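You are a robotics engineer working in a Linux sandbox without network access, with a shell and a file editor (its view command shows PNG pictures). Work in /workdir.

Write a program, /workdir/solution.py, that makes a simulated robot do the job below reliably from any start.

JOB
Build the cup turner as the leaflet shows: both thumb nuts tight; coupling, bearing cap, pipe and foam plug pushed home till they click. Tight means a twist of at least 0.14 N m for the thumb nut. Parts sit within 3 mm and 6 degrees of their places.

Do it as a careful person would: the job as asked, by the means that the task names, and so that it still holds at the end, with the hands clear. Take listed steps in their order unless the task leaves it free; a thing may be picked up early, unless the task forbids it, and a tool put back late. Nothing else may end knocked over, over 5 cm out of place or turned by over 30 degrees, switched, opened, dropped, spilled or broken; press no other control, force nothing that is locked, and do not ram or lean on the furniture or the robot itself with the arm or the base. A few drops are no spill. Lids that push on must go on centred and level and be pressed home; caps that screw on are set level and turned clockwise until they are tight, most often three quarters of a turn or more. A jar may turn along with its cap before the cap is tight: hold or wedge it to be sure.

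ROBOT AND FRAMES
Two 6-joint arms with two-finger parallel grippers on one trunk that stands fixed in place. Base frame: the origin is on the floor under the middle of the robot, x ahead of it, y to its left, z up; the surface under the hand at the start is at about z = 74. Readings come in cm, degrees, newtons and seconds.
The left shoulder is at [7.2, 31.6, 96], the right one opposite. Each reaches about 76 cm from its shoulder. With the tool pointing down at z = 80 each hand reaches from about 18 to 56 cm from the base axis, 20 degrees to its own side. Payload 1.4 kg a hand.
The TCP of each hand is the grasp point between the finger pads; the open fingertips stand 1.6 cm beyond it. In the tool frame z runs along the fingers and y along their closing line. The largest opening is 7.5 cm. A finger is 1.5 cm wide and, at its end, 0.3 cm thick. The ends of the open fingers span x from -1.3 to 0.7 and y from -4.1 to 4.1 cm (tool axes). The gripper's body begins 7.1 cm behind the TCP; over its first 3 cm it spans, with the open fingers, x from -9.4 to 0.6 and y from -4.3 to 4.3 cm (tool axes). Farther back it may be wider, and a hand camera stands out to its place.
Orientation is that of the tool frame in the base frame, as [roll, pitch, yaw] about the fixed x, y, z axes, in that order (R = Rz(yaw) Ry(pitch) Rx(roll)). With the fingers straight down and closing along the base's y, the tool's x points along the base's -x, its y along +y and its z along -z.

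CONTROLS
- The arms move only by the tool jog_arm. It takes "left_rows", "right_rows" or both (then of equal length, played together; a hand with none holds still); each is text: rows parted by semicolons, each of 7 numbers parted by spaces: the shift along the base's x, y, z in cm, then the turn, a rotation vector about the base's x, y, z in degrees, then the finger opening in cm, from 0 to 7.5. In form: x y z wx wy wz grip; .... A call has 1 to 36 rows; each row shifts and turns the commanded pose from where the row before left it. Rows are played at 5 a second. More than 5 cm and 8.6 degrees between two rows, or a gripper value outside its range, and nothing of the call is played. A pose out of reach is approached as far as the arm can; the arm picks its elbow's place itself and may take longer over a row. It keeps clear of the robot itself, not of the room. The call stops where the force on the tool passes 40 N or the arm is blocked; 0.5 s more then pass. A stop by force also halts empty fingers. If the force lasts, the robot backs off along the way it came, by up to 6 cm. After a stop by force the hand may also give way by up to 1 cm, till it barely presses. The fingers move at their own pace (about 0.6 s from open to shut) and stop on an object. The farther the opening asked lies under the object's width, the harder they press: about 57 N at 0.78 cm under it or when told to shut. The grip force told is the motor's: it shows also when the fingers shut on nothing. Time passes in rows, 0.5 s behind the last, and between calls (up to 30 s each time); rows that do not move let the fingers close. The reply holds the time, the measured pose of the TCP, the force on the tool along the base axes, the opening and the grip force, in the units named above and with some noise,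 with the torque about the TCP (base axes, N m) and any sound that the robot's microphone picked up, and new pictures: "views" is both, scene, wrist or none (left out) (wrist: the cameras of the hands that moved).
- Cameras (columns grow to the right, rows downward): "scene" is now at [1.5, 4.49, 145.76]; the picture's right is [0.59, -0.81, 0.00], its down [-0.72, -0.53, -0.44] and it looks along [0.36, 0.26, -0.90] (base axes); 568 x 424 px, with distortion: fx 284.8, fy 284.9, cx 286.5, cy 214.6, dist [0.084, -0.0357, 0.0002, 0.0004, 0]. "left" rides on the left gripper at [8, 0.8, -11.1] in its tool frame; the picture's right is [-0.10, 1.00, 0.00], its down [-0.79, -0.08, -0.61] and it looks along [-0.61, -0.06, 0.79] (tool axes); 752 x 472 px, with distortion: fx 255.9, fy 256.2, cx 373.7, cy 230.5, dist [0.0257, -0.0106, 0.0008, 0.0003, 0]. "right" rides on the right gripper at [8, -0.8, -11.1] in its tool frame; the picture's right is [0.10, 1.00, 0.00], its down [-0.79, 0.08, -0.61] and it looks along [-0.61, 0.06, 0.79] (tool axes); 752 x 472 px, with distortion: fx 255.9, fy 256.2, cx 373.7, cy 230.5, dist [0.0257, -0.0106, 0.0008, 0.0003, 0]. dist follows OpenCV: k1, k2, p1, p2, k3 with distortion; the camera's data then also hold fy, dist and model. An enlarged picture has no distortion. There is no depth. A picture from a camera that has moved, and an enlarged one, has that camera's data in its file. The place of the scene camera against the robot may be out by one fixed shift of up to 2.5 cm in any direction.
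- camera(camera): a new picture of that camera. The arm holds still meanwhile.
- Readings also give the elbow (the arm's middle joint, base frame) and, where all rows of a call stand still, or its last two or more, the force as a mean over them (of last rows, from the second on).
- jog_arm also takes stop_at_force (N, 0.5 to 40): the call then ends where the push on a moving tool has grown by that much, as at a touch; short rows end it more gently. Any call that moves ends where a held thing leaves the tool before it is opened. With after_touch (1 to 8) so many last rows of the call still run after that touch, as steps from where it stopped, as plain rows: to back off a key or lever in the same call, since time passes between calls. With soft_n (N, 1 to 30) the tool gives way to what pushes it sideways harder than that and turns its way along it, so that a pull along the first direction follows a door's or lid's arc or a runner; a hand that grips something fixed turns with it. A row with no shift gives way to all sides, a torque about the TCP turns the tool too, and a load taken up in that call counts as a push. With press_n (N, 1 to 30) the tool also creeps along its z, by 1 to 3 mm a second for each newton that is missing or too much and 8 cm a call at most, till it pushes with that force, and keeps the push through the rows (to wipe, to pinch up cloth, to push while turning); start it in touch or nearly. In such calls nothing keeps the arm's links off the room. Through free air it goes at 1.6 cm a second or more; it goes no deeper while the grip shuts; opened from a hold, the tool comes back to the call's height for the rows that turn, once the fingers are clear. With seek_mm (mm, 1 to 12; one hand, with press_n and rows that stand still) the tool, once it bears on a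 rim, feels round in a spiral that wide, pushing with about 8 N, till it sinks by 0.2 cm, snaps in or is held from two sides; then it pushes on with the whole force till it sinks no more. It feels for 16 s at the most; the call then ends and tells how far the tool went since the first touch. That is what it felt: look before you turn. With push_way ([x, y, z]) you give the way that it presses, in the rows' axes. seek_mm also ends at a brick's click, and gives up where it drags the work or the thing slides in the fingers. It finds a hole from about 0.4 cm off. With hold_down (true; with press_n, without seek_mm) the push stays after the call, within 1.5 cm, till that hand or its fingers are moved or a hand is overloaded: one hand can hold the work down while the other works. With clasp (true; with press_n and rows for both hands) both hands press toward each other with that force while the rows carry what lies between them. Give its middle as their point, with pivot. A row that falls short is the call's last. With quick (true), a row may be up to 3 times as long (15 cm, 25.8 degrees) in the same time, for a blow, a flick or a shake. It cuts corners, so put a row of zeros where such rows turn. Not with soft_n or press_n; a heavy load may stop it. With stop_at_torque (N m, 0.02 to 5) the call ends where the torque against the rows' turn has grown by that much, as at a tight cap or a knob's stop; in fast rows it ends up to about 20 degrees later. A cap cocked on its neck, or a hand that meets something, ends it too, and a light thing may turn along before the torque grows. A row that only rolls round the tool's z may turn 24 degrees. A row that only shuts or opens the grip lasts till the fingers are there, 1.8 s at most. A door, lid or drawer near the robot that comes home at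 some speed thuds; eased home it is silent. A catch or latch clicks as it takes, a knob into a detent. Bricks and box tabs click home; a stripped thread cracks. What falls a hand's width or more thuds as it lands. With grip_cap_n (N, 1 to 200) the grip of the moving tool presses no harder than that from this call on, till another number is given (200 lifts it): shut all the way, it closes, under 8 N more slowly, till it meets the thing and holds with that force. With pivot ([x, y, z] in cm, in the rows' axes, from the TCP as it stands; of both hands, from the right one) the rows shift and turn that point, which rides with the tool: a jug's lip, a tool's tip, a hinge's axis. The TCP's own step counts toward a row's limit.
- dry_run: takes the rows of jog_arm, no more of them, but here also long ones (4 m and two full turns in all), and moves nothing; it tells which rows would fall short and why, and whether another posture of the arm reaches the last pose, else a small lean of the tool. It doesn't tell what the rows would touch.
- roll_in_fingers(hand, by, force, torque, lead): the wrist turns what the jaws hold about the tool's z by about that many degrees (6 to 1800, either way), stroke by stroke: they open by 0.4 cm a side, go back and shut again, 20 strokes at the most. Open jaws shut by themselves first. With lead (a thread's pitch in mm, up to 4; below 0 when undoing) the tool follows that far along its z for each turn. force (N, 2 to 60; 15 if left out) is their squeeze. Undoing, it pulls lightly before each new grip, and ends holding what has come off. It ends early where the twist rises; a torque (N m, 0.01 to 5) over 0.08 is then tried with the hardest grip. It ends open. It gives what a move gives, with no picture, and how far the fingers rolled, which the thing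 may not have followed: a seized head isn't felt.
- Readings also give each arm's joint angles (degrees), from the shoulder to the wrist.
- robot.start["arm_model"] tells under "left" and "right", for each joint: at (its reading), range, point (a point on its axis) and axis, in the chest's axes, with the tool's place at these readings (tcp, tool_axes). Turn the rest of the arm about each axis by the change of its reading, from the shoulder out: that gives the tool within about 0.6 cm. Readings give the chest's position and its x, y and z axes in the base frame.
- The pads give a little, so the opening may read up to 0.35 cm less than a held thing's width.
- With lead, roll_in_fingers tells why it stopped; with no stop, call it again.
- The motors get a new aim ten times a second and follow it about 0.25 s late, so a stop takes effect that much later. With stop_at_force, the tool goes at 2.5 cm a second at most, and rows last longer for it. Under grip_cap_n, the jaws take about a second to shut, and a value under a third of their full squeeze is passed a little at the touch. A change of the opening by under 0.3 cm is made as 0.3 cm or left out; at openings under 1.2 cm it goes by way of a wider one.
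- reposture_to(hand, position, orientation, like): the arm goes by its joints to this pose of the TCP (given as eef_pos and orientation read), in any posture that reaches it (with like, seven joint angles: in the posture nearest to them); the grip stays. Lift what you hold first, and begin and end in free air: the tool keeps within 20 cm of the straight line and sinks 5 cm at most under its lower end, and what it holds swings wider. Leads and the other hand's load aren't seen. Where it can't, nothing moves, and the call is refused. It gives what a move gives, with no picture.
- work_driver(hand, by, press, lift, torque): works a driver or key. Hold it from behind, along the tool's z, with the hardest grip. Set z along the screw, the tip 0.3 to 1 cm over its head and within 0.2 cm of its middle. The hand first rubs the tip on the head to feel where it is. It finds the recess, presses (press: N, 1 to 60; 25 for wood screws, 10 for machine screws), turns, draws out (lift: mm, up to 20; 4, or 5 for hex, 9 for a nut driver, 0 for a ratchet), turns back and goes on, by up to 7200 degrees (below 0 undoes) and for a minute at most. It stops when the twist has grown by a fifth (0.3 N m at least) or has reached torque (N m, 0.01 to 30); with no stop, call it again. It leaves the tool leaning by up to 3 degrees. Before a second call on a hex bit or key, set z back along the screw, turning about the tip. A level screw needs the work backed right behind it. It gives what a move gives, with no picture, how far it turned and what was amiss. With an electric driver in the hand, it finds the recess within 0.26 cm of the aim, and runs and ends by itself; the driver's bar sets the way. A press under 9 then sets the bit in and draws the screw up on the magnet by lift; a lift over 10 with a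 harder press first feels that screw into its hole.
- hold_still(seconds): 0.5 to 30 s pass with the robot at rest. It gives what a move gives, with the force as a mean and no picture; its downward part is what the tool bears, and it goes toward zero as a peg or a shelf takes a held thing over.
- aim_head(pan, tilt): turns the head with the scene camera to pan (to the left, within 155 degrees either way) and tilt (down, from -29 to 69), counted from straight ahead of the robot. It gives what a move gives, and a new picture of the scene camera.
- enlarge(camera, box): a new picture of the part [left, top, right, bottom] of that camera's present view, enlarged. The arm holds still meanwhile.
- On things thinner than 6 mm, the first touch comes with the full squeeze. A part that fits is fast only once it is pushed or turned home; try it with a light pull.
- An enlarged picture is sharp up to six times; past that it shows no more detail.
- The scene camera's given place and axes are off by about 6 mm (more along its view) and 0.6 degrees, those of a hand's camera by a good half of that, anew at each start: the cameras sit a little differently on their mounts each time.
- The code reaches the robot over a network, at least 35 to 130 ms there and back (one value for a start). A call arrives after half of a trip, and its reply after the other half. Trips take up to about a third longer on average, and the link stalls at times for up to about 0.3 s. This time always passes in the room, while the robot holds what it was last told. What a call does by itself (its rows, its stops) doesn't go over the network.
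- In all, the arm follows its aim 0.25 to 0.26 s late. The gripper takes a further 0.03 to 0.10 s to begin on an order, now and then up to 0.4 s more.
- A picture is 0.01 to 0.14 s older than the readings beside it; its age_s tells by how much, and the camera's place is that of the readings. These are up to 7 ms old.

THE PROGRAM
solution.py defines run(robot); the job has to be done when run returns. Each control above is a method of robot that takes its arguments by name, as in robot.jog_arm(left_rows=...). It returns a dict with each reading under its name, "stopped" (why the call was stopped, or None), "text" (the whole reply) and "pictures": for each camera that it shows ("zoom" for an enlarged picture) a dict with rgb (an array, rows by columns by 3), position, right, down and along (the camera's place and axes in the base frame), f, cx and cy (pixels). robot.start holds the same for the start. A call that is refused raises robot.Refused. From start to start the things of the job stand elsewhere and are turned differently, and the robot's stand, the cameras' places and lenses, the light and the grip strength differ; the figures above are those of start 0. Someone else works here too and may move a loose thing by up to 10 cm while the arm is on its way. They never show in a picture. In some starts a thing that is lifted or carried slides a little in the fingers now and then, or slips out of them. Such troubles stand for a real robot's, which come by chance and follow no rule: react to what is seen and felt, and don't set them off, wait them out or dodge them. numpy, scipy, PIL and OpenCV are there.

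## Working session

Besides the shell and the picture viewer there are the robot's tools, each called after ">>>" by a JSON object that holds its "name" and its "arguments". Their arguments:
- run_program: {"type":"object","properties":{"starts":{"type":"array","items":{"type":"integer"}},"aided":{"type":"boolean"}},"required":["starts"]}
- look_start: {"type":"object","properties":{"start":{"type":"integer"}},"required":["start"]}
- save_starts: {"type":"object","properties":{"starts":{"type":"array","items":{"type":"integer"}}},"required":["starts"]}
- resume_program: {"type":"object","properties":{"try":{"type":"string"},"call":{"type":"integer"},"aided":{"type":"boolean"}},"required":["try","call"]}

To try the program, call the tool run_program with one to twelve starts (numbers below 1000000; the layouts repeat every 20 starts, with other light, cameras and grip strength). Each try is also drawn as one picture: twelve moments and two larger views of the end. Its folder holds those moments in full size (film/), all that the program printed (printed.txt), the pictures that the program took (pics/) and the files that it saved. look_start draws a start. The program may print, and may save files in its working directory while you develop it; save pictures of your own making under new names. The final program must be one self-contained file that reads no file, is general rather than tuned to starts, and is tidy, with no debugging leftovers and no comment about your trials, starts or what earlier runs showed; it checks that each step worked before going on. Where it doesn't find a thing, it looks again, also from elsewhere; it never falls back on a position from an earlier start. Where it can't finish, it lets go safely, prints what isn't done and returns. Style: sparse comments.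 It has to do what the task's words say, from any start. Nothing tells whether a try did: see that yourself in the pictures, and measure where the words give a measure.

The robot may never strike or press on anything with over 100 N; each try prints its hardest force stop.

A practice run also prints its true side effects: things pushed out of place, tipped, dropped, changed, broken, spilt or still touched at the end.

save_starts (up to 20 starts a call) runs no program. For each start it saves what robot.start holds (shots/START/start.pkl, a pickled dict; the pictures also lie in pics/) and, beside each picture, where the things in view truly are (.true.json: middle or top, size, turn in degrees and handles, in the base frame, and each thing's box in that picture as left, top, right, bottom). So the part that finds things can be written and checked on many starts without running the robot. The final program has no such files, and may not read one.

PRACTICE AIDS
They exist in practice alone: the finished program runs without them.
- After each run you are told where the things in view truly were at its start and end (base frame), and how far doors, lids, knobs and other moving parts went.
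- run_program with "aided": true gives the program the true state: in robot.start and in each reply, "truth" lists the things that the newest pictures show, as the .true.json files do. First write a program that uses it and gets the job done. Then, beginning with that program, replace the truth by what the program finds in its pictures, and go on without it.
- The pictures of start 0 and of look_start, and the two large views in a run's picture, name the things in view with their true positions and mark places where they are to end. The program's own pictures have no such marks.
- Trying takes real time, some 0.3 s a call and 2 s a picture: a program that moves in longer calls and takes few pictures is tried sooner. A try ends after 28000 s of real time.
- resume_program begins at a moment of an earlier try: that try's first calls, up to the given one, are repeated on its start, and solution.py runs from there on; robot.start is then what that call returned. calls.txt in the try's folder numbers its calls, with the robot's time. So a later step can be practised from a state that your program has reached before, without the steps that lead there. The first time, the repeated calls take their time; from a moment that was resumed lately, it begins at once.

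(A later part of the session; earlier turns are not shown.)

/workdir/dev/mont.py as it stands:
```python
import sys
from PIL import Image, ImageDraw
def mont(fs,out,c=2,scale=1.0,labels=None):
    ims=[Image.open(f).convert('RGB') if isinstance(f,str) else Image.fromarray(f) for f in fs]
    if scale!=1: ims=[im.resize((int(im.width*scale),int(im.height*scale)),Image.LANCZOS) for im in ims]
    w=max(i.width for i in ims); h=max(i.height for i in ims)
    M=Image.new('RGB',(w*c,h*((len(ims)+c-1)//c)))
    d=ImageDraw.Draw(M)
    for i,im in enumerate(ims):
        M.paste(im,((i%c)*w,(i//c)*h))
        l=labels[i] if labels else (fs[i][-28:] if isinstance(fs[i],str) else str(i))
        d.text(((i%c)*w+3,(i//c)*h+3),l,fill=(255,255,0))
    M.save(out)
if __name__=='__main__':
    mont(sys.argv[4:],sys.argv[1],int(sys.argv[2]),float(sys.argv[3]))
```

```bash
cd /workdir; cat src/j_hand.py
```

```text
# ---------------------------------------------------------------- taking and placing

# gates: how far short of its seat a part's tip meets something. proud: how far short it stays under a light push.
# within, astray: how near to that it has to come, along and across its way. force: the most that a push fit is given.
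# spare: room for shut fingers.
Seat = namedtuple('Seat', 'host at way gates tip scatter proud within astray force spare',
                  defaults=[0, 0.2, 1.0, 0, 0.05])
SEATS = {
    'motor upright': Seat('base', (-11.5, 0, 2.1), -Z, [1.5], (0, 0, -1.5), (0.1, 0.1, 0)),
    'pipe upright': Seat('base', (-0.5, 0, 2.1), -Z, [1.5], (0, 0, -1.5), (0.1, 0.1, 0)),
    'drip tray': Seat('base', (8.49, 0, 2.6), -Z, [0.4], (0, 0, -0.9), (0.12, 0.12, 0), 0, 0.13),
    'motor': Seat('motor upright', (0.02, 0, 7.5), -Z, [3.4], (0, 0, 0), (0.12, 0.05, 0)),
    'clamp bar': Seat('motor upright', (0, 0, 10.5), -Z, [2.15], (0, 0, -0.6), (0.1, 0.1, 0)),
    'first nut': Seat('motor upright', (0, 3.7, 11.75), -Z, [0.96], (0, 0, -0.65), (0.1, 0.1, 0), 0.62, -0.02, 0.2),
    'second nut': Seat('motor upright', (0, -3.7, 11.75), -Z, [0.96], (0, 0, -0.65), (0.1, 0.1, 0), 0.62, -0.02, 0.2),
    'coupling': Seat('motor', (3.35, 0, 0), -X, [1.25], (-1.8, 0, 0), (0, 0.15, 0.15), 0.93, 0.2, 0.8, 10),
    'bush': Seat('pipe upright', (0, 0, 7.5), -Z, [2.35], (0, 0, 0), (0.1, 0.02, 0)),
    'bearing cap': Seat('pipe upright', (0, 0, 9.7), -Z, [1.0], (0, 0, 0), (0.1, 0.12, 0), 0.13, 0.3, 1.1, 23, 0.3),
    'pipe': Seat('coupling', (10, 0, 0), -X, [8.55, 1.8], (-10, 0, 0), (0, 0.2, 0.2), 0.9, 0.45, 0.8, 20),
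    'foam plug': Seat('pipe', (8.8, 0, 0), -X, [3.4], (-2.2, 0, 0), (0, 0.2, 0.2), 0.5, 1.0, 0.8, 16),
}
LEAN = 4.2  # degrees by which the motor upright gives way in its slot
MARGINS = 1.1, 0.5  # between an open finger and the part
Way = namedtuple('Way', 'cost arm pick meeting place opening', defaults=[None] * 5)


class Planner(Finder):
    def __init__(self, robot):
        super().__init__(robot)
        self.whim = 0
        for shape in {thing.shape for thing in self.things.values()}:
            own, kept = Solids(shape.blocks), []
            for grip in shape.grips:
                hand = self.left.hand_balls(grip.width + 0.8)
                hand[hand[:, 2] < -3, 3] += 0.1
                if own.clearance(moved(grip.T, hand)) > 0.15:
                    kept.append(grip)
            shape.grips = kept

    def seat(self, thing):
        """The pose that a part is to have, and the direction in which it goes there."""
        seat = SEATS[thing.name]
        host = self.things[seat.host].T
        if thing.name == 'pipe':
            host = pose(host[:3, 3], between(host[:3, 0], self.things['bush'].T[:3, 3] - host[:3, 3]) @ host[:3, :3])
        return host @ pose(seat.at), host[:3, :3] @ seat.way

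    def way_out(self, thing):
        """The shift that frees a part from where it is."""
        return -self.seat(thing)[1] * (SEATS[thing.name].gates[0] + 2) if thing.fitted else 4 * Z

    def picks(self, arm, thing, shift=(0, 0, 0)):
        """The grips with which an arm holds a part, or can pick it up where it is or that far off."""
        if arm.held or isinstance(thing.parent, Arm):
            return [Grip(inv(thing.local), arm.width)] * (thing is arm.held)
        twins, room = thing.twins, self.room(arm, (thing, self.other(arm)))
        station = Station(arm, thing.shape.grips, shifted(thing.T, shift) @ twins, self.way_out(thing), room, MARGINS,
                          spare=SEATS[thing.name].spare if thing.fitted else 0.05)
        return [grip._replace(T=twins[t] @ grip.T, cost=grip.cost + self.whim * self.belief.random.random())
                for t, grip in station.offers()]

    @contextlib.contextmanager
    def foreseen(self, thing):
        """Pictures the parts that come before this one as fitted."""
        parts = [self.things[name] for name in itertools.takewhile(thing.name.__ne__, SEATS)]
        saved = [(part.parent, part.local, part.known) for part in parts]
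        for part in parts:
            part.parent, part.local, part.known = self.things[SEATS[part.name].host], pose(SEATS[part.name].at), True
        try:
            yield
        finally:
            for part, state in zip(parts, saved):
                part.parent, part.local, part.known = state

    def handy(self, thing, shift=(0, 0, 0)):
        """Whether a part, where it is or that far off, can be picked up when its turn comes."""
        with self.foreseen(thing):
            return any(len(self.picks(arm, thing, shift)) > 1 for arm in self.arms)

    def target(self, arm, thing, grips):
        (T, way), seat, room = self.seat(thing), SEATS[thing.name], self.room(arm, (thing, self.other(arm)))
        push, spare = 16 * way if seat.force else None, seat.spare / (1 + (thing is arm.held))
        return Station(arm, grips, T @ thing.twins, -way * (seat.gates[0] + 2), room, (0.45,), push, spare)

    def free_spots(self, thing):
        """Points on the table or a board with room for the thing."""
        size, found = thing.shape.mesh.radius + 0.6, []
        places = [b for board in self.boards() if board.kit for name, at in board.kit[0].items()
                  for b in carried(self.things[name].shape.blocks, board.T @ board.kit[1] @ pose(at))]
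        for support in [self.table] + self.boards():
            spots = np.insert(PLAN[::8, ::8].reshape(-1, 2), 2, self.top_of(support) + 0.5, 1)
            free = Solids(self.clutter((thing, support)) + places).distances(spots).min(0) > size + 0.8
            if support is self.table:
                free &= spots[:, 0] > self.front() + size + 3
            else:
                free &= (np.abs(apply(inv(support.T), spots)) < support.shape.mesh.corners.max(0) - size)[:, :2].all(1)
            found += list(spots[free & (spots[:, 0] > 24)] - 0.5 * Z)
        return found

    def shelf(self, thing, fitters, anyhow=False):
        """An outlet of places where a part may be put down, each with the cost of going on from there."""
        def remoteness(arms, spot):
            stretch = sum(max(norm((spot - a.shoulder)[:2]) - 44, 0) for a in arms)
            return stretch + abs(spot[0] - 36) / 4 + 8 * self.whim * self.belief.random.random()

        def outlet(arm, _, grips):
            station = Station(arm, grips, (places[:, None] @ thing.twins).reshape(-1, 4, 4), 4 * Z, rooms[arm], (0.45,))
            station.rough += np.repeat(onward, len(thing.twins))
            return station

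        shape, free, spots = thing.shape, self.free_spots(thing), []
        for arms, count in ((self.arms, 6), ([self.left], 8), ([self.right], 10)):
            for spot in sorted(free, key=functools.partial(remoteness, arms)):
                if len(spots) < count and all(norm(spot - other) > 5 for other in spots):
                    spots.append(spot)
        yaws = about(2, np.arange(0, 180 if len(thing.twins) <= 4 else 1, 30))
        lies = [shifted(T, height * Z) for T in shape.stands for height in (0.4, 1.1)] if anyhow else shape.stands[:1]
        places = np.reshape([shifted(yaw @ T, spot) for T in lies for spot in spots for yaw in yaws], (-1, 4, 4))
        rooms = {arm: self.room(arm, (thing, self.other(arm))) for arm in self.arms}
        onward = np.full(len(places), 25.0)
        with self.foreseen(thing):
            for arm in fitters:
                target = self.target(arm, thing, shape.grips)
                wanted = [grip for _, grip in target.offers()]
                stations = [Station(arm, wanted, T @ thing.twins, 4 * Z, target.room, MARGINS) for T in places]
                onward = np.minimum(onward, [station.cheapest()[2].cost for station in stations])
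        return outlet

    def way(self, thing, picks, outlet, arms):
        """The cheapest way to bring a part to an outlet with one of the arms, straight or from hand to hand."""
        ways = []
        for arm in arms:
            station = outlet(arm, thing, picks[arm])
            g, t, grip = station.cheapest()
            if g is not None:
                ways.append(Way(grip.cost, arm, picks[arm][g], None, station.places[t], grip.opening))
        if all(way.cost > 18 for way in ways):
            rooms = {arm: self.room(arm, (thing, self.other(arm))) for arm in self.arms}
            for taker, giver in zip(arms, map(self.other, arms)):
                if not picks[giver] or taker.held not in (None, thing):
                    continue
                takes = [grip for _, grip in outlet(taker, thing, thing.shape.grips).offers()]
                spare = 0.15 + 0.15 * (self.whim % 3)
                found = meeting(thing.twins, giver, picks[giver], taker, takes, rooms, self.table.T[2, 3], spare)
                if found.T is not None:
                    ways.append(Way(found.cost + 3, giver, found.given, found))
        say('ways', thing.name, outlet.__name__, [len(p) for p in picks.values()], [(w.cost, w.arm.side, bool(w.meeting)) for w in ways])
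        return min(ways, key=lambda way: way.cost, default=None)

    def sweep(self, thing, way, length):
        """The arm, its first pose and its opening for pushing a part that far along the table, if there is room."""
        own, floor = Solids(carried(thing.shape.blocks, thing.T)), self.top_of(thing.parent) + 0.35
        fork = min(0.5 * np.ptp(thing.corners() @ np.cross(Z, way)), 4)
        rooms = {arm: self.room(arm, (thing, self.other(arm))) for arm in self.arms if not arm.held}
        shifts = np.array([k * (length + 0.7) * way + h * Z for k in np.linspace(0, 1, 5) for h in (0, 4)])
        slants = [(side, lean) for side in (0, -12, 12, -28, 28, -45, 45) for lean in (0, -15, 15, -30, 30, -45, 45)]
        for opening, (side, lean), flip, arm in itertools.product((fork, 0), slants, HALF_TURN, rooms):
            R = rot(heading(way) * Z) @ rot(side * X) @ rot((180 + lean) * Y)
            hand, T = arm.hand_balls(opening), pose(thing.middle(), R) @ flip @ pose(-TIP * Z)
            T[2, 3] += floor - moved(T, hand[hand[:, 2] > 0])[:, 2].min()
            while own.clearance(moved(T, hand)) < 0.6:
                T = shifted(T, -0.2 * way)
            poses = shifted(np.tile(T, (len(shifts), 1, 1)), shifts)
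            if arm.ease(poses).min() > 4 and all(self.clearance(arm, rooms[arm], q, hand) > 0.25 - 0.05 * self.whim
                                                 for q in arm.readings_for(poses)):
                return arm, T, opening

    def sweeps(self, thing):
        """Pushes that keep a part on what it lies on; first those that are sure to bring it within grip."""
        support, axis = thing.parent, thing.T[:3, 2]
        clutter, body = Solids(self.clutter((thing, support))), moved(thing.T, thing.shape.balls)
        ways = about(2, heading(support.T[:3, 0]) + 15 * self.belief.random.permutation(24))[:, :3, 0]
        least, rolls = min(clutter.clearance(body) - 0.15, 0.3), 'nut' in thing.name and abs(axis[2]) < 0.3
        for (sure, length), way in itertools.product(((1, 4), (1, 7), (1, 10), (0, 3)), ways):
            goal = thing.middle() + length * way
            if (self.under(thing, goal, 1.5 * (support is not self.table)) == [support]
                    and goal[0] > min(self.front() + 2, thing.middle()[0]) and (not rolls or abs(way @ axis) > 0.8)
                    and all(clutter.clearance(moved(pose(k * way), body)) > least for k in range(1, length + 1))
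                    and (not sure or self.handy(thing, length * way))):
                found = self.sweep(thing, way, length)
                if found:
                    yield *found, length * way


class Handler(Planner):
    def leave(self, arm):
        """Backs out of a tight place."""
        shift, arm.exit = arm.exit, None
        if shift is not None:
            self.slide(arm, shifted(arm.T, shift), 0.8)

    def take(self, arm, thing, grip):
        """Closes the fingers on a thing."""
        self.travel(arm, thing.T @ grip.T @ BACK_OFF, grip.opening)
        least = 0.3 - 0.06 * self.whim  # a part may hardly show in the hand's shadow
        self.expect(thing, self.picture(arm.side), least=least)
        arm.exit = -4.5 * arm.T[:3, 2]
        other = self.other(arm)
        stood = other.forward(other.q)
        for back in (3.2, 1.5) if thing is other.held else (1.5,):
            self.slide(arm, thing.T @ grip.T @ pose(-back * Z))
            point = (thing.T @ grip.T)[:3, 3]
            self.expect(thing, self.picture(arm.side, np.clip(thing.corners(), point - 6, point + 6), 2.0), 0.1, least)
            if back > 2:
                self.settle(arm, thing.T @ grip.T @ pose(-back * Z), 0.15)
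        self.slide(arm, thing.T @ grip.T @ pose(-0.3 * Z), 0.5)
        if thing is other.held and norm(gap(stood, other.forward(other.q))[:3]) > 0.9:
            raise Trouble('the hands meet')
        if thing.name == 'base':
            self.settle(arm, thing.T @ grip.T @ pose(-0.6 * Z), 0.13)
            self.feed(arm, thing.T @ grip.T, -3 * Z)
        else:
            self.settle(arm, thing.T @ grip.T, 0.13)
        soft = thing.name == 'foam plug'
        self.fingers(arm, (grip.width - 1.2) * soft, grip_cap_n=7 if soft else 200)
        if soft:
            self.jog({arm: [arm.aim] * 5})
        say('gripped', thing.name, grip.width, arm.opening, gap(thing.T @ grip.T, arm.T))
        if not grip.width - 0.7 - soft < arm.opening < grip.width + 0.3:
            thing.doubtful = not (thing.fitted or isinstance(thing.parent, Arm))
            raise Trouble(f'the fingers missed the {thing.name}')
        self.attach(thing, arm, (1, 0, 1, 0, 1, 0), (0.04, 0.04, 0.04, 0.7, 0.7, 0.7))
        pads = thing.local @ grip.T
        thing.local = pose(pads[:3, 3] * (1, 0, 1), between(pads[:3, 1], Y) @ pads[:3, :3]) @ inv(grip.T)
        arm.held, arm.width, arm.hold, arm.exit, thing.fitted = thing, grip.width, arm.opening, None, False
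        if soft:
            squash = np.diag([1, arm.opening / grip.width, 1])
            thing.item = Item(thing.shape.mesh, thing, pose(R=grip.T[:3, :3] @ squash @ grip.T[:3, :3].T))

    def let_go(self, arm, opening):
        with contextlib.suppress(Trouble):
            self.shake(arm, arm.q[None], 3)
        self.fingers(arm, opening, grip_cap_n=200)
        thing, arm.held, arm.exit = arm.held, None, -4.5 * arm.T[:3, 2]
        thing.item = Item(thing.shape.mesh, thing)

    def weigh_hold(self, arm, own, before):
        """Settles with a second camera whether a part whose edges fit poorly has slid, or is the other way round."""
        thing, camera = arm.held, 'scene'
        if not self.in_view(camera, thing.middle(), thing.shape.mesh.radius, 0.4):
            self.witness(arm, thing.middle())
            camera = self.other(arm).side
        pics = [own, self.picture(camera, thing.corners(), 3)] if self.in_view(camera, thing.middle(), 2) else [own]
        down, start, found = unit(-arm.T[2, :3] * (1, 0, 1)), self.belief.state(), []
        slides = np.arange(0, min(1.2 * thing.shape.mesh.radius, 3.1), 0.6)
        for local in [thing.local, *(shifted(before, slide * down) for slide in slides), *before @ thing.shape.flips]:
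            self.belief.restore(start)
            thing.local = local
            self.belief.loosen(thing, thing.play())
            scores = [self.match(pic).get(thing, (0.3, 0))[0] for pic in pics]
            doubt = 0.03 * norm(gap(before, thing.local)[:3]) + 0.06 * (norm(gap(before, local)[3:]) > 90)
            found.append((np.mean(scores) - doubt, self.belief.state()))
            say('      weigh', camera, gap(before, thing.local), scores)
        self.belief.restore(max(found, key=lambda entry: entry[0])[1])

    def check_hold(self, arm, *others):
        """Looks how the part sits in the fingers, and tells whether it has stayed as it was."""
        thing, before = arm.held, arm.held.local
        if arm.opening < arm.hold - 0.6:
            raise Trouble(f'the {thing.name} has slipped out')
        pic = self.picture(arm.side)
        if self.refit(thing, pic)[0] < 0.47 or norm(gap(before, thing.local)[:3]) > 0.5:
            self.weigh_hold(arm, pic, before)
        for other in others:
            self.expect(other, pic, 0.05)
        slip = gap(before, thing.local)
        say('hold', slip, arm.opening - arm.hold)
        return norm(slip[:3]) < 0.5 and norm(slip[3:]) < 8

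    def feed(self, arm, T, force):
        """Creeps to the pose T, and pushes there with that force."""
        path = arm.line(T, max(0.2, norm(gap(arm.T, T)[:3]) / 16))
        lead = arm.give(path[-1], arm.T[:3, 3], force)
        self.shake(arm, np.concatenate([path, path[-1] + np.outer((0.35, 0.7, 1), lead)]), 4)

    def comes_along(self, arm, host):
        """Whether the part that bore the held one has been lifted with it."""
        pic, start, scores = self.picture(arm.side), self.belief.state(), []
        for rise in (0, -self.short(arm.held) * self.seat(arm.held)[1]):
            host.local = inv(host.parent.T) @ shifted(host.T, rise)
            scores.append(self.match(pic).get(host, (0, 0))[0])
            self.belief.restore(start)
        say('comes along', scores)
        return scores[1] > scores[0] + 0.1

    def pick_up(self, arm, thing, grip):
        self.park(self.other(arm))
        shift = self.way_out(thing)
        host, lay, fitted = thing.parent, thing.T, thing.fitted
        self.take(arm, thing, grip)
        start = arm.T
        self.shake(arm, arm.line(shifted(start, 1.2 * unit(shift)), 0.6), 3)
        say('lifted', arm.force, gap(start, arm.T))
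        stuck = arm.force @ unit(shift) < -5.5 and not self.whim % 2
        if stuck or fitted and shift[2] > 1 and self.comes_along(arm, host):
            self.slide(arm, start, 0.6)
            self.let_go(arm, grip.opening)
            self.deposit(thing, host, lay, spread(0.2, 2), arm)
            thing.fitted = fitted
            raise Trouble(f'the {thing.name} does not come free')
        self.slide(arm, shifted(start, shift), 0.7)

    def hand_over(self, giver, thing, found):
        taker = self.other(giver)
        self.park(taker)
        self.travel(giver, found.T @ found.given.T)
        if self.check_hold(giver):
            self.take(taker, thing, found.taken)
            giver.held, giver.exit = None, -4.5 * giver.T[:3, 2]
            self.fingers(giver, giver.width + 0.8, grip_cap_n=200)
            self.leave(giver)
            self.park(giver)

    def put_down(self, arm, thing, T, opening):
        support = self.under(thing, T[:3, 3], 0)[0]
        local = inv(support.T) @ T

        def above(height):
            return shifted(support.T @ local, height * Z) @ inv(thing.local)

        self.travel(arm, above(4))
        self.check_hold(arm)
        arm.exit = 4 * Z
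        self.slide(arm, above(0.8), 0.7)
        self.feed(arm, above(-0.25), -2 * Z)
        self.let_go(arm, opening)
        fall = apply(support.T @ local, thing.shape.mesh.corners)[:, 2].min() - self.top_of(support)
        self.deposit(thing, support, shifted(support.T @ local, -fall * Z), (0.3, 0.3, 0.04, 0.5, 0.5, 3), arm)
        thing.doubtful = fall > 0.3
        self.leave(arm)
        self.expect(thing, self.picture(arm.side))

    def nudge(self, thing, arm, T, opening, shift):
        """Pushes a part that no grip gets at to a place where one does."""
        say('nudge', thing.name, arm.side, shift, T[:3, 2], opening)
        local = inv(thing.T) @ T
        self.park(self.other(arm))
        self.travel(arm, shifted(T, 4 * Z), opening)
        self.expect(thing, self.picture(arm.side))
        arm.exit = 4 * Z
        self.slide(arm, shifted(thing.T @ local, 0.8 * Z), 0.7)
        self.settle(arm, thing.T @ local, 0.15)
        self.slide(arm, shifted(thing.T @ local, shift + 0.7 * unit(shift)), 0.5)
        self.slide(arm, shifted(arm.T, -unit(shift)), 0.5)
        self.deposit(thing, thing.parent, shifted(thing.T, shift), (0.8, 0.8, 0.1, 1, 1, 10), arm)
        thing.doubtful = True
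        self.leave(arm)

    def find_at_seat(self, thing):
        """Looks whether a part that was lost close to its seat has stayed there."""
        (T, way), seat, last = self.seat(thing), SEATS[thing.name], thing.T
        if norm((last - T)[:3, 3]) < seat.gates[0] + 4 and T[2, 3] > self.table.T[2, 3] + 5:
            camera, _ = self.look_at(thing, 24, 50, point=T[:3, 3] + 3 * Z)
            self.register(self.picture(camera))
            pic = self.picture(camera, apply(T, thing.shape.mesh.corners), 2)
            for short in (seat.proud, seat.gates[-1]):
                self.put(thing, self.things[seat.host], shifted(T, -short * way), spread(0.15, 2))
                score, count = self.refit(thing, pic)
                if score > 0.5 and count > 40 and norm((thing.T - T)[:3, 3]) < short + 0.5:
                    thing.fitted = True
                    return
            self.put(thing, self.table, last, spread(0, 0))
            thing.known = False

    def locate(self, thing):
        if not self.confirm(thing) and thing.parent and thing.name in SEATS:
            with contextlib.suppress(Trouble):
                self.find_at_seat(thing)
        if not thing.known:
            self.search([thing], thing.middle() if thing.parent else None)
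        if not thing.known:
            raise Trouble(f'the {thing.name} is not found')

    def advance(self, thing, picks, fitters, way=None):
        """Takes the next step of a way; without one, the part is laid down or pushed for a new grip."""
        way = way or any(picks.values()) and self.way(thing, picks, self.shelf(thing, fitters), self.arms)
        sweep = not (way or thing.fitted or isinstance(thing.parent, Arm)) and next(self.sweeps(thing), None)
        if any(picks.values()) and not way and not sweep:
            way = self.way(thing, picks, self.shelf(thing, [], True), self.arms)
        if sweep:
            self.nudge(thing, *sweep)
        elif not way:
            thing.known = thing.fitted or isinstance(thing.parent, Arm)
            raise Trouble(f'no grip is found for the {thing.name}')
        elif way.arm.held is not thing:
            self.pick_up(way.arm, thing, way.pick)
        elif way.meeting:
            self.hand_over(way.arm, thing, way.meeting)
        else:
            self.put_down(way.arm, thing, way.place, way.opening)

    def make_way(self, thing):
        """Lays a part aside if it is in its seat, or if the work would shut it in."""
        for _ in range(8):
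            if thing.known and not (thing.fitted or isinstance(thing.parent, Arm)) and self.handy(thing):
                return
            if thing.known and not thing.doubtful:
                self.advance(thing, {arm: self.picks(arm, thing) for arm in self.arms}, self.arms)
            self.locate(thing)

    def fetch(self, thing, fitters):
        """Brings a part to just before its seat; tells the arm that holds it, and its place and opening there."""
        for _ in range(10):
            self.locate(thing)
            picks = {arm: self.picks(arm, thing) for arm in self.arms}
            way = self.way(thing, picks, self.target, fitters)
            if way and way.arm.held is thing and not way.meeting:
                twin = inv(self.seat(thing)[0]) @ way.place
                self.park(self.other(way.arm))
                self.travel(way.arm, self.offered(thing, twin, SEATS[thing.name].gates[0] + 2))
                if self.check_hold(way.arm, self.things['base']):
                    return way.arm, twin, way.opening
            else:
                self.advance(thing, picks, fitters, way)
        raise Trouble(f'no grip is found for the {thing.name}')

    def short(self, thing):
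        """How far the part's tip is from its seat along the way in."""
        (T, way), tip = self.seat(thing), SEATS[thing.name].tip
        return (apply(T, tip) - apply(thing.T, tip)) @ way

    def lean(self, name):
        """How far the lean of its upright has taken a part toward the pipe's end."""
        seat = SEATS[name]
        return (apply(self.things[seat.host].local, seat.at) - seat.at - SEATS[seat.host].at)[0]

    def offered(self, thing, twin, short, aside=(0, 0, 0)):
        """The tool's pose with the held part that far short of its seat."""
        T, way = self.seat(thing)
        return shifted(T @ pose(aside) @ twin, -way * short) @ inv(thing.local)

    def witness(self, arm, tip):
        """Has the other hand look at a point from across this hand's line of sight."""
        other, sight = self.other(arm), unit(tip - arm.camera.T[:3, 3])
        if other.exit is None and not (self.in_view(other.side, tip, 2) and norm(tip - other.camera.T[:3, 3]) < 36):
            ahead = self.seat(arm.held)[1] * np.clip(self.short(arm.held) + 1, 0, 11)
            later = [b for shift in (ahead / 2, ahead, -4 * Z) for b in carried(arm.blocks(), pose(shift))]
            with contextlib.suppress(Trouble):
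                self.look_at(arm.held, 22, 60, np.cross(sight, Z), [sight], tip, later)
                self.register(self.picture(other.side), steady=True)

    def watch_tip(self, arm, thing, all_eyes):
        tip = apply(thing.T, SEATS[thing.name].tip)
        own = self.in_view(arm.side, tip, 1)
        pic = self.picture(arm.side, tip + (3 if own else 30) * CUBE, 0)
        self.refit(thing, pic, 0, 0.68 if all_eyes else -1)
        if all_eyes or thing.name == 'bearing cap':
            self.witness(arm, tip)
        if all_eyes or not own:
            for camera in (self.other(arm).side, 'scene'):
                if self.in_view(camera, tip, 2):
                    self.close_look(camera, tip, 5, steady=True)

    def insert(self, arm, thing, twin):
        """Feeds the held part into its seat with a light push, trying a little to the side where it catches."""
        seat, way = SEATS[thing.name], self.seat(thing)[1]
        bite, drift = 0.6 if seat.way[2] else 1.6, np.zeros(3)

        def reaches(short, within, aside, force):
            self.feed(arm, self.offered(thing, twin, short - 0.15, aside), force * way)
            say('fed', self.short(thing), arm.force, inv(self.seat(thing)[0])[:3, :3] @ (thing.T - self.seat(thing)[0])[:3, 3])
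            off = (apply(inv(self.seat(thing)[0]) @ thing.T, seat.tip) - seat.tip) * (1 - np.abs(seat.way))
            drift[:] += 0.3 * (np.clip(off - aside, -0.4, 0.4) - drift)
            deep = self.short(thing) < short + within + 0.005 * attempt
            return deep and norm(off) < seat.astray + 0.02 * attempt or self.clicked()

        for gate, end in zip(seat.gates, [g + 0.6 for g in seat.gates[1:]] + [seat.proud]):
            within, force = (seat.within, 3) if gate == seat.gates[-1] else (0.9, 0.5)
            arm.exit = -way * (seat.gates[0] + 2 - gate)
            for attempt in range(18):
                a = attempt * 2.4
                aside = np.array([np.cos(a), np.sin(a), np.cos(a)]) * seat.scatter * np.sqrt(attempt / 3)
                if attempt > 4 and attempt % 2:  # every other try allows for how the push has made the hand drift
                    aside -= drift
                if attempt % 6 == 0:
                    self.slide(arm, self.offered(thing, twin, gate + 0.5), 0.6)
                    if attempt:
                        self.check_hold(arm)
                    self.watch_tip(arm, thing, attempt > 0)
                    self.settle(arm, self.offered(thing, twin, gate + 0.3, aside), 0.08, apply(thing.T, seat.tip))
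                else:
                    self.shake(arm, arm.line(self.offered(thing, twin, gate + 0.3, aside), 0.4), 5)
                    self.settle(arm, self.offered(thing, twin, gate + 0.3, aside), 0.16, apply(thing.T, seat.tip))
                say('try', attempt, aside, self.short(thing))
                give = 7.5 * LEAN * RAD + self.lean('motor') if gate == seat.gates[-1] and not seat.way[2] else 0
                if gate - end > 1.5 * bite:
                    if not reaches(gate - 0.8 * bite, 0.24, aside, 0.5):
                        continue
                    aside = 0 * aside
                if reaches(end - give, within, aside, force):
                    break
            else:
                raise Trouble(f'the {thing.name} does not go in')
        arm.exit = -way * (seat.gates[0] + 2 - self.short(thing))

    def release(self, arm, thing, opening, short=0.0):
        """Lets go of a part that is in its seat, or that far short of it, and looks whether it stays there."""
        (T, way), falls = self.seat(thing), self.sounds.count('thud')
        self.let_go(arm, opening)
        self.put(thing, self.things[SEATS[thing.name].host], shifted(T, -short * way), spread(0.1, 1.5))
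        thing.fitted = True
        self.leave(arm)
        if self.sounds.count('thud') > falls:
            thing.known = thing.fitted = False
            raise Trouble(f'the {thing.name} has fallen')
        self.expect(thing, self.picture(arm.side))
        miss = gap(shifted(self.seat(thing)[0], -short * way), thing.T)
        say(thing.name, 'sits', miss)
        if norm(miss[:3]) > 0.35 + short / 2 or thing.shape.apart(T, thing.T) > 9:
            raise Trouble(f'the {thing.name} does not sit right')
```

```bash
cd /workdir; python dev/mont.py /tmp/m1.jpg 2 0.9 runs/071_start154/v074.jpg runs/071_start154/v077.jpg runs/071_start154/v078.jpg runs/071_start154/v081.jpg; grep -n "def refit" -A48 src/f_scene.py; grep -n "def register" -A28 src/f_scene.py
```

```text
174:    def refit(self, thing, pic, play=0.25, enough=0.5):
175-        """Corrects the belief by a picture, with ever more play for one thing; tells its agreement and its points."""
176-        before, best, was = self.belief.state(), None, thing.local
177-        for share in (play, 1.3, 4):
178-            self.belief.restore(before)
179-            self.belief.loosen(thing, share * thing.play())
180-            score, count = (self.match if best else self.register)(pic).get(thing, (0, 0))
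181-            held = isinstance(thing.parent, Arm)
182-            slide = norm((thing.local @ inv(was))[:3, 3]) if held else min(norm(gap(was, thing.local)[:3]), 1.5)
183-            if not best or score > best[0] + 0.1 + 0.05 * slide ** 2 and count > 0.6 * best[1]:
184-                best = score, count, self.belief.state()
185-            say('      refit', share, score, count, slide)
186-            if best[0] > enough or best[1] == 0:
187-                break
188-        self.belief.restore(best[2])
189-        return best[:2]
190-
191-    def expect(self, thing, pic, play=0.25, least=0.3):
192-        """Forgets a thing that should show in the picture and does not."""
193-        score, count = self.refit(thing, pic, play)
194-        if count > 12 + 2 * thing.shape.mesh.radius and score < least and not isinstance(thing.parent, Arm):
195-            thing.known = thing.fitted = False
196-            raise Trouble(f'the {thing.name} is not where it was')
197-
198-    def match(self, pic):
199-        """Fits what is known to a picture, the surest first; tells how well each node's edges agree."""
200-        belief, others, scores = self.belief, self.items(), {}
201-        todo = [i for i in others if isinstance(i.node, Thing)]
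202-        if pic.node is not self.head and pic.node.parent.opening > 0.8:
203-            todo += [i for i in others if i.node is pic.node.parent and i.mesh is not i.node.body]
204-        while todo:
205-            tracks = [t for t in (Track(pic, item, others) for item in todo) if t.count >= 10]
206-            if not tracks:
207-                break
208-            blurs = np.array([belief.blur(t) for t in tracks])
209-            limit = 5 if blurs.min() < 5 else 1.7 * blurs.min()
210-            batch, todo = ([t for t, b in zip(tracks, blurs) if (b <= limit) == near] for near in (True, False))
211-            items, todo, before = [t.item for t in batch], [t.item for t in todo], belief.state()
212-            reach = np.clip(2.5 * blurs[blurs <= limit].max(), 3, 12)
213-            trials = []
214-            for step in [None] if limit == 5 else belief.leads(pic, batch, int(min(12 + 3 * limit, 120))):
215-                fitted = belief.fit(pic, items, others, reach, step)
216-                trials.append((agreement(fitted)[0], step, fitted, {i.node: agreement(fitted, i.node) for i in items},
217-                               belief.state()))
218-                belief.restore(before)
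219-            overall, step, fitted, found, after = max(trials, key=lambda trial: trial[0])
220-            good = [i for i in items if found[i.node][0] > (0.5 if overall < 0.4 else 0.3 if step is None else 0.38)]
221-            if len(good) == len(items):
222-                belief.restore(after)
147:    def register(self, pic, steady=False):
148-        """Corrects the belief by a picture, with more play where it fits ill; if all is steady, only for the camera."""
149-        before = self.belief.state()
150-        best = self.match(pic)
151-        for lost in (False, True):
152-            seen = {n: found for n, found in best.items() if isinstance(n, Thing) and found[1] >= 25}
153-            poor = [n for n, (score, _) in seen.items() if score < 0.32]
154-            lying = {n: count for n, (_, count) in seen.items() if not isinstance(n.parent, Arm)}
155-            if not poor or lost and sum(lying.get(n, 0) for n in poor) <= 0.4 * sum(lying.values()):
156-                break
157-            after, loose = self.belief.state(), set()
158-            for node in poor * (not steady) + [pic.node.parent]:
159-                while isinstance(node, (Thing, Arm)):
160-                    loose.add(node)
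161-                    node = node.parent
162-            self.belief.restore(before)
163-            for node in loose:
164-                self.belief.loosen(node, node.play(lost))
165-            found = self.match(pic)
166-            gains = {n: found.get(n, (0,))[0] - score for n, (score, _) in seen.items()}
167-            if max(gains[n] for n in poor) > 0.12 and sum(gains.values()) > 0.1 + 0.3 * lost:
168-                say('      again', lost, [nm(n) for n in poor])
169-                best = found
170-            else:
171-                self.belief.restore(after)
172-        return best
173-
174-    def refit(self, thing, pic, play=0.25, enough=0.5):
175-        """Corrects the belief by a picture, with ever more play for one thing; tells its agreement and its points."""
```

View /tmp/m1.jpg

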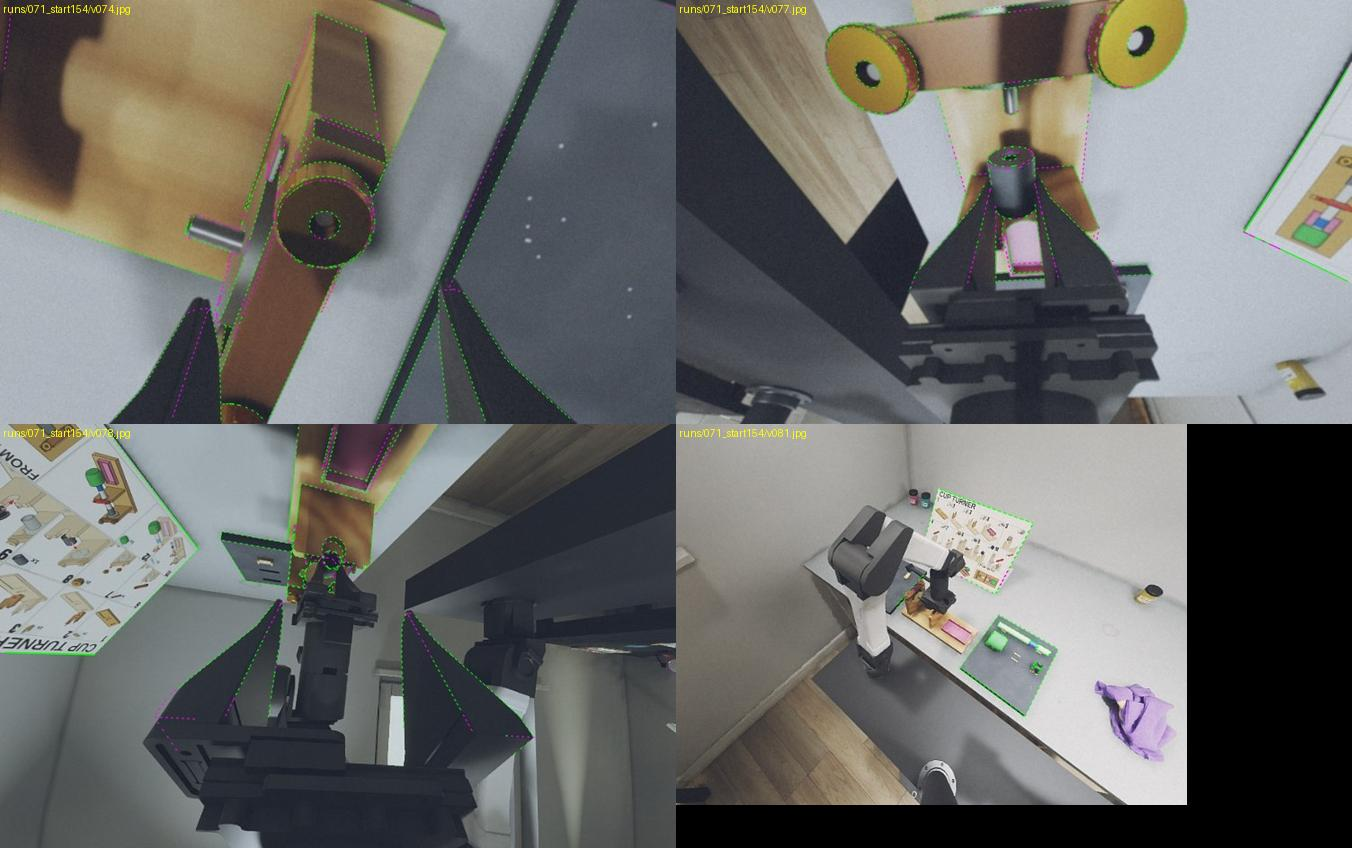

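```bash
cd /workdir; cat src/m_job.py; sed -n 1,146p src/f_scene.py
```

```text
# ---------------------------------------------------------------- the job

# The base is lifted by the rib between its middle slot and its recess.
RIB = [Grip(pose((1.52, 0, 1.74 + 0.3 * abs(np.sin(lean * RAD))), rot(lean * X) @ rot(90 * Z) @ rot(180 * Y)) @ flip
            @ pose(-TIP * Z), 2.76, abs(lean) / 6, 3.7) for lean in (0, -12, 12, -24, 24) for flip in HALF_TURN]
FOOT = balls([(x, y, 1) for x in np.linspace(-15, 15, 21) for y in np.linspace(-6, 6, 9)], 0)
WEIGHT = 4  # of the base, in N
MISHAPS = Trouble, ValueError, LookupError, cv2.error  # the others come from a fit or plan with nothing to go on


def awkward(T):
    """How badly poses of the base suit the arms: it is best across the robot, with the motor's end on the left."""
    yaw = wrap(np.arctan2(T[..., 1, 0], T[..., 0, 0]) / RAD + 90)
    x, y = T[..., 0, 3], T[..., 1, 3]
    stretch = np.maximum(np.hypot(x - 6, y + 19) - 55.5, 0)
    return np.abs(yaw) / 8 + ((x - 36) / 6) ** 2 + ((y - 16) / 14) ** 2 + stretch ** 2


def flights(start, end, clutter):
    """Ways to carry the base over the clutter from one level pose to another, the lowest first."""
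    step = gap(start, end)
    for height, yaw in itertools.product((1.5, 3, 5, 8), (step[5], step[5] - 360 * np.sign(step[5]))):
        shares = np.linspace(0, 1, int(abs(yaw) / 4.5 + norm(step[:3])) + 2)
        level = [nudged(start, np.r_[k * step[:3] + height * Z, 0, 0, k * yaw]) for k in shares]
        if all(clutter.clearance(moved(shifted(T, -1.5 * Z), FOOT)) > 0.7 for T in level):
            rises = np.arange(0.3, height, 0.3)
            yield np.array([shifted(start, h * Z) for h in rises] + level + [shifted(end, h * Z) for h in rises[::-1]])


class Builder(Pusher):
    def __init__(self, robot):
        super().__init__(robot)
        self.base, self.done = self.things['base'], []

    def strays(self):
        return [part for part in self.known() if part.name in SEATS and part.name not in HOLDERS]

    def flight(self, arm, grip, T):
        """The poses by which an arm with that grip can carry the base to T, if it can."""
        room, hand = self.room(arm, (self.base, self.other(arm))), arm.hand_balls(grip.opening)
        for poses in flights(self.flat(self.base.T), T, Solids(self.clutter((self.base,)))):
            q = arm.readings_for(poses @ grip.T)
            if (arm.ease(poses @ grip.T).min() > 5 - 2 * bool(arm.held) and np.abs(np.diff(q, axis=0)).max() < 20
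                    and all(self.clearance(arm, room, p, hand) > 0.8 - 0.3 * bool(arm.held) for p in q[::3])):
                return poses

    def flat(self, T):
        return pose((*T[:2, 3], self.table.T[2, 3]), rot(heading(T[:3, 0]) * Z))

    def base_move(self):
        """A better place for the base, with the arm and grip that can bring it there."""
        (low, high), now, clutter = self.span(), self.flat(self.base.T), Solids(self.clutter((self.base,)))
        limit = awkward(now) - 1 if clutter.clearance(moved(now, FOOT)) > 0.1 else np.inf
        if limit < 1.5:
            return None
        front, yaws = self.front(), about(2, np.r_[-120:-60:5, -60:240:15])
        spots = [(x, y, now[2, 3]) for x in np.arange(front + 7, 50, 1.5) for y in np.arange(low + 38, high - 38, 0.7)]
        places = shifted(np.repeat(yaws[:, None], len(spots), 1), spots).reshape(-1, 4, 4)
        places = [T for T in places[awkward(places) < limit] if moved(T, FOOT)[:, 0].min() > front - 2]
        places = np.array([now] + places)
        gaps = np.array([clutter.clearance(moved(T, FOOT), 2.5) for T in places])
        costs = awkward(places) + np.where(gaps > 1, 2.5 - gaps, np.inf)
        for part in self.strays():
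            costs += 3 * np.exp(-(norm((places @ pose((-11.5, 0, 0)) - part.T)[:, :3, 3], axis=1) / 10) ** 2)
        options = []
        for arm, grip in itertools.product(self.arms, RIB):
            ease = np.minimum(arm.ease(places @ grip.T), arm.ease(places @ grip.T @ BACK_OFF))
            extra = grip.cost + self.whim * self.belief.random.random()
            options += [(cost + extra, arm, grip, T) for cost, T, e in list(zip(costs, places, ease))[1:]
                        if cost < np.inf and min(e, ease[0]) > 5]
        options.sort(key=lambda option: option[0])
        return next((option[1:] for option in options if self.flight(*option[1:]) is not None), None)

    def drop_base(self, arm):
        """Lowers the base onto the table and lets go of it."""
        with contextlib.suppress(Trouble):
            self.feed(arm, shifted(self.flat(self.base.T), -0.1 * Z) @ inv(self.base.local), 0 * Z)
        self.let_go(arm, RIB[0].opening)
        self.deposit(self.base, self.table, self.flat(self.base.T), (0.5, 0.5, 0.03, 0.2, 0.2, 3), arm)
        self.leave(arm)

    def place_base(self):
        """Turns and shifts the base, if need be, till both hands can work on it."""
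        base = self.base
        for _ in range(5):
            self.locate(base)
            move = self.base_move()
            say('base', base.T[:2, 3], heading(base.T[:3, 0]), awkward(base.T), move and (move[0].side, move[1].cost, move[2][:2, 3], heading(move[2][:3, 0])))
            if not move:
                return
            arm, grip, T = move
            self.park(self.other(arm))
            self.take(arm, base, grip)
            poses = self.flight(arm, grip, T)
            if poses is not None:
                tools, borne = poses @ inv(base.local), np.clip(2 * (poses[:, 2, 3:] - T[2, 3]), 0, 1)
                q = arm.readings_for(tools)
                self.follow(arm, q + borne * arm.give(q, tools[:, :3, 3], WEIGHT * Z))
            self.drop_base(arm)
            self.expect(base, self.picture(arm.side))

    def fit(self, thing):
        """Does one step of the leaflet, going on from wherever the part is."""
        seat, arm, nut = SEATS[thing.name], None, 'nut' in thing.name
        loose = seat.force and thing.name != 'pipe'
        self.locate(self.base)
        if not self.clicked():
            self.locate(thing)
        stays = thing.fitted and (nut or loose and self.whim % 3 < 2 and thing.T[2, 2] > 0)
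        if not (self.clicked() or stays):
            arm, twin, opening = self.fetch(thing, [self.right] if thing.name == 'pipe' else self.arms)
            self.insert(arm, thing, twin)
            if nut:
                arm = self.start_nut(arm, thing, opening)
            elif thing.name in ('coupling', 'pipe'):
                self.press_held(arm, thing, opening)
            else:
                self.release(arm, thing, opening, seat.proud * (not self.clicked()))
        if nut:
            self.screw(arm, thing)
        elif seat.force and not self.clicked():
            self.press_loose(thing)
        if loose or not thing.known:
            self.put(thing, self.things[seat.host], self.seat(thing)[0], spread(0.1, 1.5))
        thing.fitted = True

    def recover(self):
        """Frees the hands after a mishap."""
        self.call('hold_still', seconds=1)
        for arm in self.arms:
            thing = arm.held
            if thing and (arm.opening < arm.hold - 0.6 or self.clicked()):
                self.put(thing, self.table, thing.T, spread(0, 0))
                arm.held, thing.known, thing.item = None, False, Item(thing.shape.mesh, thing)
                arm.exit = None if arm.exit is None else -4.5 * arm.T[:3, 2]
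            if not arm.held and arm.order < arm.opening - 0.3:
                self.fingers(arm, arm.opening + 1, grip_cap_n=200)
        for arm in sorted(self.arms, key=lambda a: a.held is not None):
            with contextlib.suppress(Trouble):
                self.drop_base(arm) if arm.held is self.base else self.leave(arm)
        if self.base.known:
            with contextlib.suppress(*MISHAPS):
                self.expect(self.base, self.picture('scene', self.base.corners(), 3), 0.05)

    def attempt(self, step, *arguments):
        for self.whim in range(6):
            try:
                return step(*arguments)
            except MISHAPS as trouble:
                say('TROUBLE', trouble if isinstance(trouble, Trouble) else 'CRASH ' + traceback.format_exc())
                reason = trouble
                self.recover()
        raise reason

    def prepare(self):
        self.attempt(self.survey)
        checkpoint(self, 'surveyed')
        self.attempt(self.place_base)
        for part in self.strays():
            if norm((part.T - self.base.T)[:2, 3]) < 26:
                try:
                    self.attempt(self.make_way, part)
                except MISHAPS:
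                    self.retire()

    def undone(self):
        return [name for name in SEATS if name not in self.done]

    def shut_in(self, thing):
        """Whether a part lies loose between the uprights, while the pipe upright can still be taken out."""
        x, y, z = apply(inv(self.base.T), thing.middle())
        lies = not (thing.fitted or isinstance(thing.parent, Arm)) and -13 < x < 3 and abs(y) < 7 and z < 6
        return lies and 'pipe upright' in self.done and 'bearing cap' not in self.done

    def dig_out(self, thing):
        """Has one hand hold the pipe upright aside, while the other frees a part that lies between the uprights."""
        upright, bush = self.things['pipe upright'], self.things['bush']
        self.done = [name for name in self.done if name not in (upright.name, bush.name)]
        if bush.fitted:
            self.make_way(bush)
        self.locate(thing)
        if not isinstance(upright.parent, Arm):
            self.locate(upright)
            grips = [(arm, grip) for arm in self.arms for grip in self.picks(arm, upright)]
            upright.known = False
            spare = {arm: len(self.picks(self.other(arm), thing)) for arm in self.arms}
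            upright.known = True
            arm, grip = min(grips, key=lambda option: option[1].cost - spare[option[0]])
            self.pick_up(arm, upright, grip)
        self.travel(upright.parent, PARKED)
        self.make_way(thing)

    def build(self):
        digs = 0
        while self.undone():
            thing, self.sounds = self.things[self.undone()[0]], ''
            checkpoint(self, thing.name)
            try:
                self.attempt(self.fit, thing)
                self.done.append(thing.name)
            except Trouble:
                digs += 1
                if digs > 2 or not self.shut_in(thing):
                    raise
                self.attempt(self.dig_out, thing)
        checkpoint(self, 'built')
        self.attempt(self.straighten)

    def lay_down(self, arm):
        """Puts a held part on a free spot, or else lowers it where it is."""
        thing = arm.held
        station = self.shelf(thing, [])(arm, thing, self.picks(arm, thing))
        _, place, grip = station.cheapest()
        with contextlib.suppress(Trouble):
            if place is not None:
                self.put_down(arm, thing, station.places[place], grip.opening)
        if arm.held:
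            room, rows, depth = self.room(arm), moved(arm.T, self.load(arm, arm.opening)), 0
            while depth < 30 and room.clearance(moved(pose(-depth * Z), rows)) > 0.4:
                depth += 0.3
            with contextlib.suppress(Trouble):
                self.slide(arm, shifted(arm.T, -depth * Z))
            self.let_go(arm, arm.width + 1)
            thing.known = False

    def retire(self):
        """Empties the hands and takes them away from the work."""
        for arm in self.arms:
            with contextlib.suppress(*MISHAPS):
                if arm.held:
                    self.lay_down(arm)
                self.leave(arm)
        for arm in self.arms:
            with contextlib.suppress(Trouble):
                self.park(arm)


def run(robot):
    builder = Builder(robot)
    try:
        builder.prepare()
        builder.build()
    except MISHAPS as trouble:
        left = builder.undone() or ['straightening the uprights']
        print(f'Stopped, as {trouble}. Not done:', ', '.join(left))
    finally:
        builder.retire()


# ---------------------------------------------------------------- the scene, and looking at it

class Thing(Node):
    def __init__(self, name, shape):
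        super().__init__()
        self.name, self.shape, self.item = name, shape, Item(shape.mesh, self)
        self.known = self.doubtful = self.fitted = False
        self.kit, self.twins = None, shape.twins

    def corners(self):
        return apply(self.T, self.shape.mesh.corners)

    def middle(self):
        return apply(self.T, self.shape.mesh.middle)

    def placed(self):
        return self.known and (not isinstance(self.parent, Thing) or self.parent.placed())

    def play(self, lost=False):
        """How far it may have given way since it was last seen."""
        if isinstance(self.parent, Arm):
            return np.array([0.3, 0.03, 0.3, 1, 6, 1])
        if self.fitted:
            return np.array([0.08, 0.03, 0.05, 0.3, 2.5, 0.3]) if 'upright' in self.name else spread(0.1, 1.5)
        if 'board' in self.name:
            return np.array([1, 1, 0, 0, 0, 2]) * lost
        return np.array([0.3, 0.3, 0.03, 0.3, 0.3, 12 / self.shape.mesh.radius])


class Scene:
    def __init__(self, robot):
        self.robot, self.belief, self.sounds = robot, Belief(), ''
        self.left, self.right = self.arms = [Arm(robot, side, self.belief) for side in ('left', 'right')]
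        self.table = Node(local=pose((35, 20, 74)))
        self.belief.reset(self.table, (0, 0, 0.3, 0.05, 0.05, 0))
        trunk = Node()
        self.belief.reset(trunk, spread(1.2, 0))
        self.head = Node(Node(trunk, camera_pose(robot.start['pictures']['scene'])))
        self.belief.reset(self.head, spread((0.6, 0.6, 0.9), 0.6))
        self.cameras = {'scene': self.head, 'left': self.left.camera, 'right': self.right.camera}
        self.lenses = {name: Picture(robot.start['pictures'][name], node) for name, node in self.cameras.items()}
        for lens in self.lenses.values():
            lens.balance()
        self.things = {name: Thing(name, shape) for name, shape in make_shapes().items()}
        for thing in self.things.values():
            self.belief.reset(thing, np.zeros(6))
        self.plate = Item(Mesh(box((-10, 16.5), (-43, 43.3), (84, 86))), Node())
        self.limbs = [Mesh(lathe([(0, -3), (r, -3), (r, norm(np.subtract(b, a)) + 3), (0, norm(np.subtract(b, a)) + 3)],
                                 pose(a, between(Z, np.subtract(b, a))), 8)) for _, a, b, r in self.left.links]

    def call(self, name, **arguments):
        try:
            reply = getattr(self.robot, name)(**arguments)
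        except self.robot.Refused as refusal:
            raise Trouble(f'the robot refused a call ({refusal})')
        self.sounds += reply.get('heard') or ''
        if 'left_eef_pos' in reply:
            for arm in self.arms:
                arm.read(reply)
        return reply

    def clicked(self):
        return 'snap' in self.sounds or 'click' in self.sounds

    def known(self):
        return [thing for thing in self.things.values() if thing.placed()]

    def supports(self):
        return [thing for thing in self.known() if thing.shape.top]

    def boards(self):
        return [thing for thing in self.supports() if thing.name != 'base']

    def span(self):
        """How far the place of work reaches to the right and to the left."""
        ys = [board.T[1, 3] for board in self.boards()]
        if len(ys) < 2:
            ys = [self.robot.start[arm.side + '_eef_pos'][1] for arm in self.arms]
        return min(ys) - 24, max(ys) + 27

    def front(self):
        """An x from which on there is sure to be table."""
        return max([board.corners()[:, 0].min() for board in self.boards()], default=18)

    def put(self, thing, parent, T, sigma):
        """Sets the belief about a thing anew; sigma is in the parent's axes."""
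        thing.parent, thing.local, thing.known = parent, inv(parent.T) @ T, True
        self.belief.reset(thing, sigma)

    def attach(self, thing, parent, keep, sigma):
        """Lets a thing ride with another node; keep tells which of its six unknowns carry over."""
        T = thing.T
        J = np.kron(np.eye(2), parent.T[:3, :3].T) @ self.belief.slopes(thing, parent, T[:3, 3])
        self.belief.recast(thing, np.diag(keep) @ J)
        self.belief.loosen(thing, sigma)
        thing.parent, thing.local = parent, inv(parent.T) @ T

    def deposit(self, thing, support, T, sigma, teller):
        """Lays a thing on a support, at a place that shares the errors of the node that tells it."""
        self.put(thing, teller, T, np.zeros(6))
        self.attach(thing, support, (1, 1, 0, 0, 0, 1), sigma)

    def arm_items(self, arm):
        frames = arm.frames(arm.true(arm.q))
        limbs = [Item(mesh, Node(local=frames[link[0]])) for mesh, link in zip(self.limbs, arm.links)]
        return arm.finger_items() + [Item(arm.body, arm)] + limbs

    def items(self):
        """All that may be seen or hide something."""
        robot = [self.plate] + self.arm_items(self.left) + self.arm_items(self.right)
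        return [thing.item for thing in self.known()] + robot

    def aim_head(self, point):
        way = point - self.head.T[:3, 3]
        tilt = np.clip(angle(way, Z) - 90, -29, 69)
        data = self.call('aim_head', pan=round(heading(point), 1), tilt=round(tilt, 1))['pictures']['scene']
        self.head.parent.local = camera_pose(data)
        self.belief.loosen(self.head, spread(0.02, 0.04))
        return Picture(data, self.head)

    def picture(self, camera, points=None, margin=1.0):
        """A new picture, enlarged so that it just shows the points."""
        lens = self.lenses[camera]
        if points is not None:
            pixels = np.clip(lens.project(points), 0, lens.size)
            border = margin * lens.f[0] / norm(np.mean(points, 0) - lens.node.T[:3, 3])
            half = max(((np.ptp(pixels, axis=0) / 2 + border) / lens.size).max(), 1 / 12) * lens.size
            if half[0] < 0.42 * lens.size[0]:
                middle = np.clip((pixels.min(0) + pixels.max(0)) / 2, half, lens.size - half)
                box_ = [int(round(v)) for v in (*(middle - half), *(middle + half))]
                return Picture(self.call('enlarge', camera=camera, box=box_)['pictures']['zoom'], lens.node)
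        return Picture(self.call('camera', camera=camera)['pictures'][camera], lens.node)

    def close_look(self, camera, point, radius, steady=False):
        return self.register(self.picture(camera, point + radius * CUBE, 0), steady)

    def in_view(self, camera, point, radius, share=0.6):
        """Whether the camera has a fair sight of what lies around the point."""
        lens = self.lenses[camera]
        local = apply(inv(lens.node.T), point + 0.6 * radius * CUBE * (1, 1, 0.5))
        if local[:, 2].min() < 3 or not lens.inside(lens.pixels(local)).all():
            return False
        return hidden(lens.node.T, self.items(), local - radius * unit(local)).mean() < share
```

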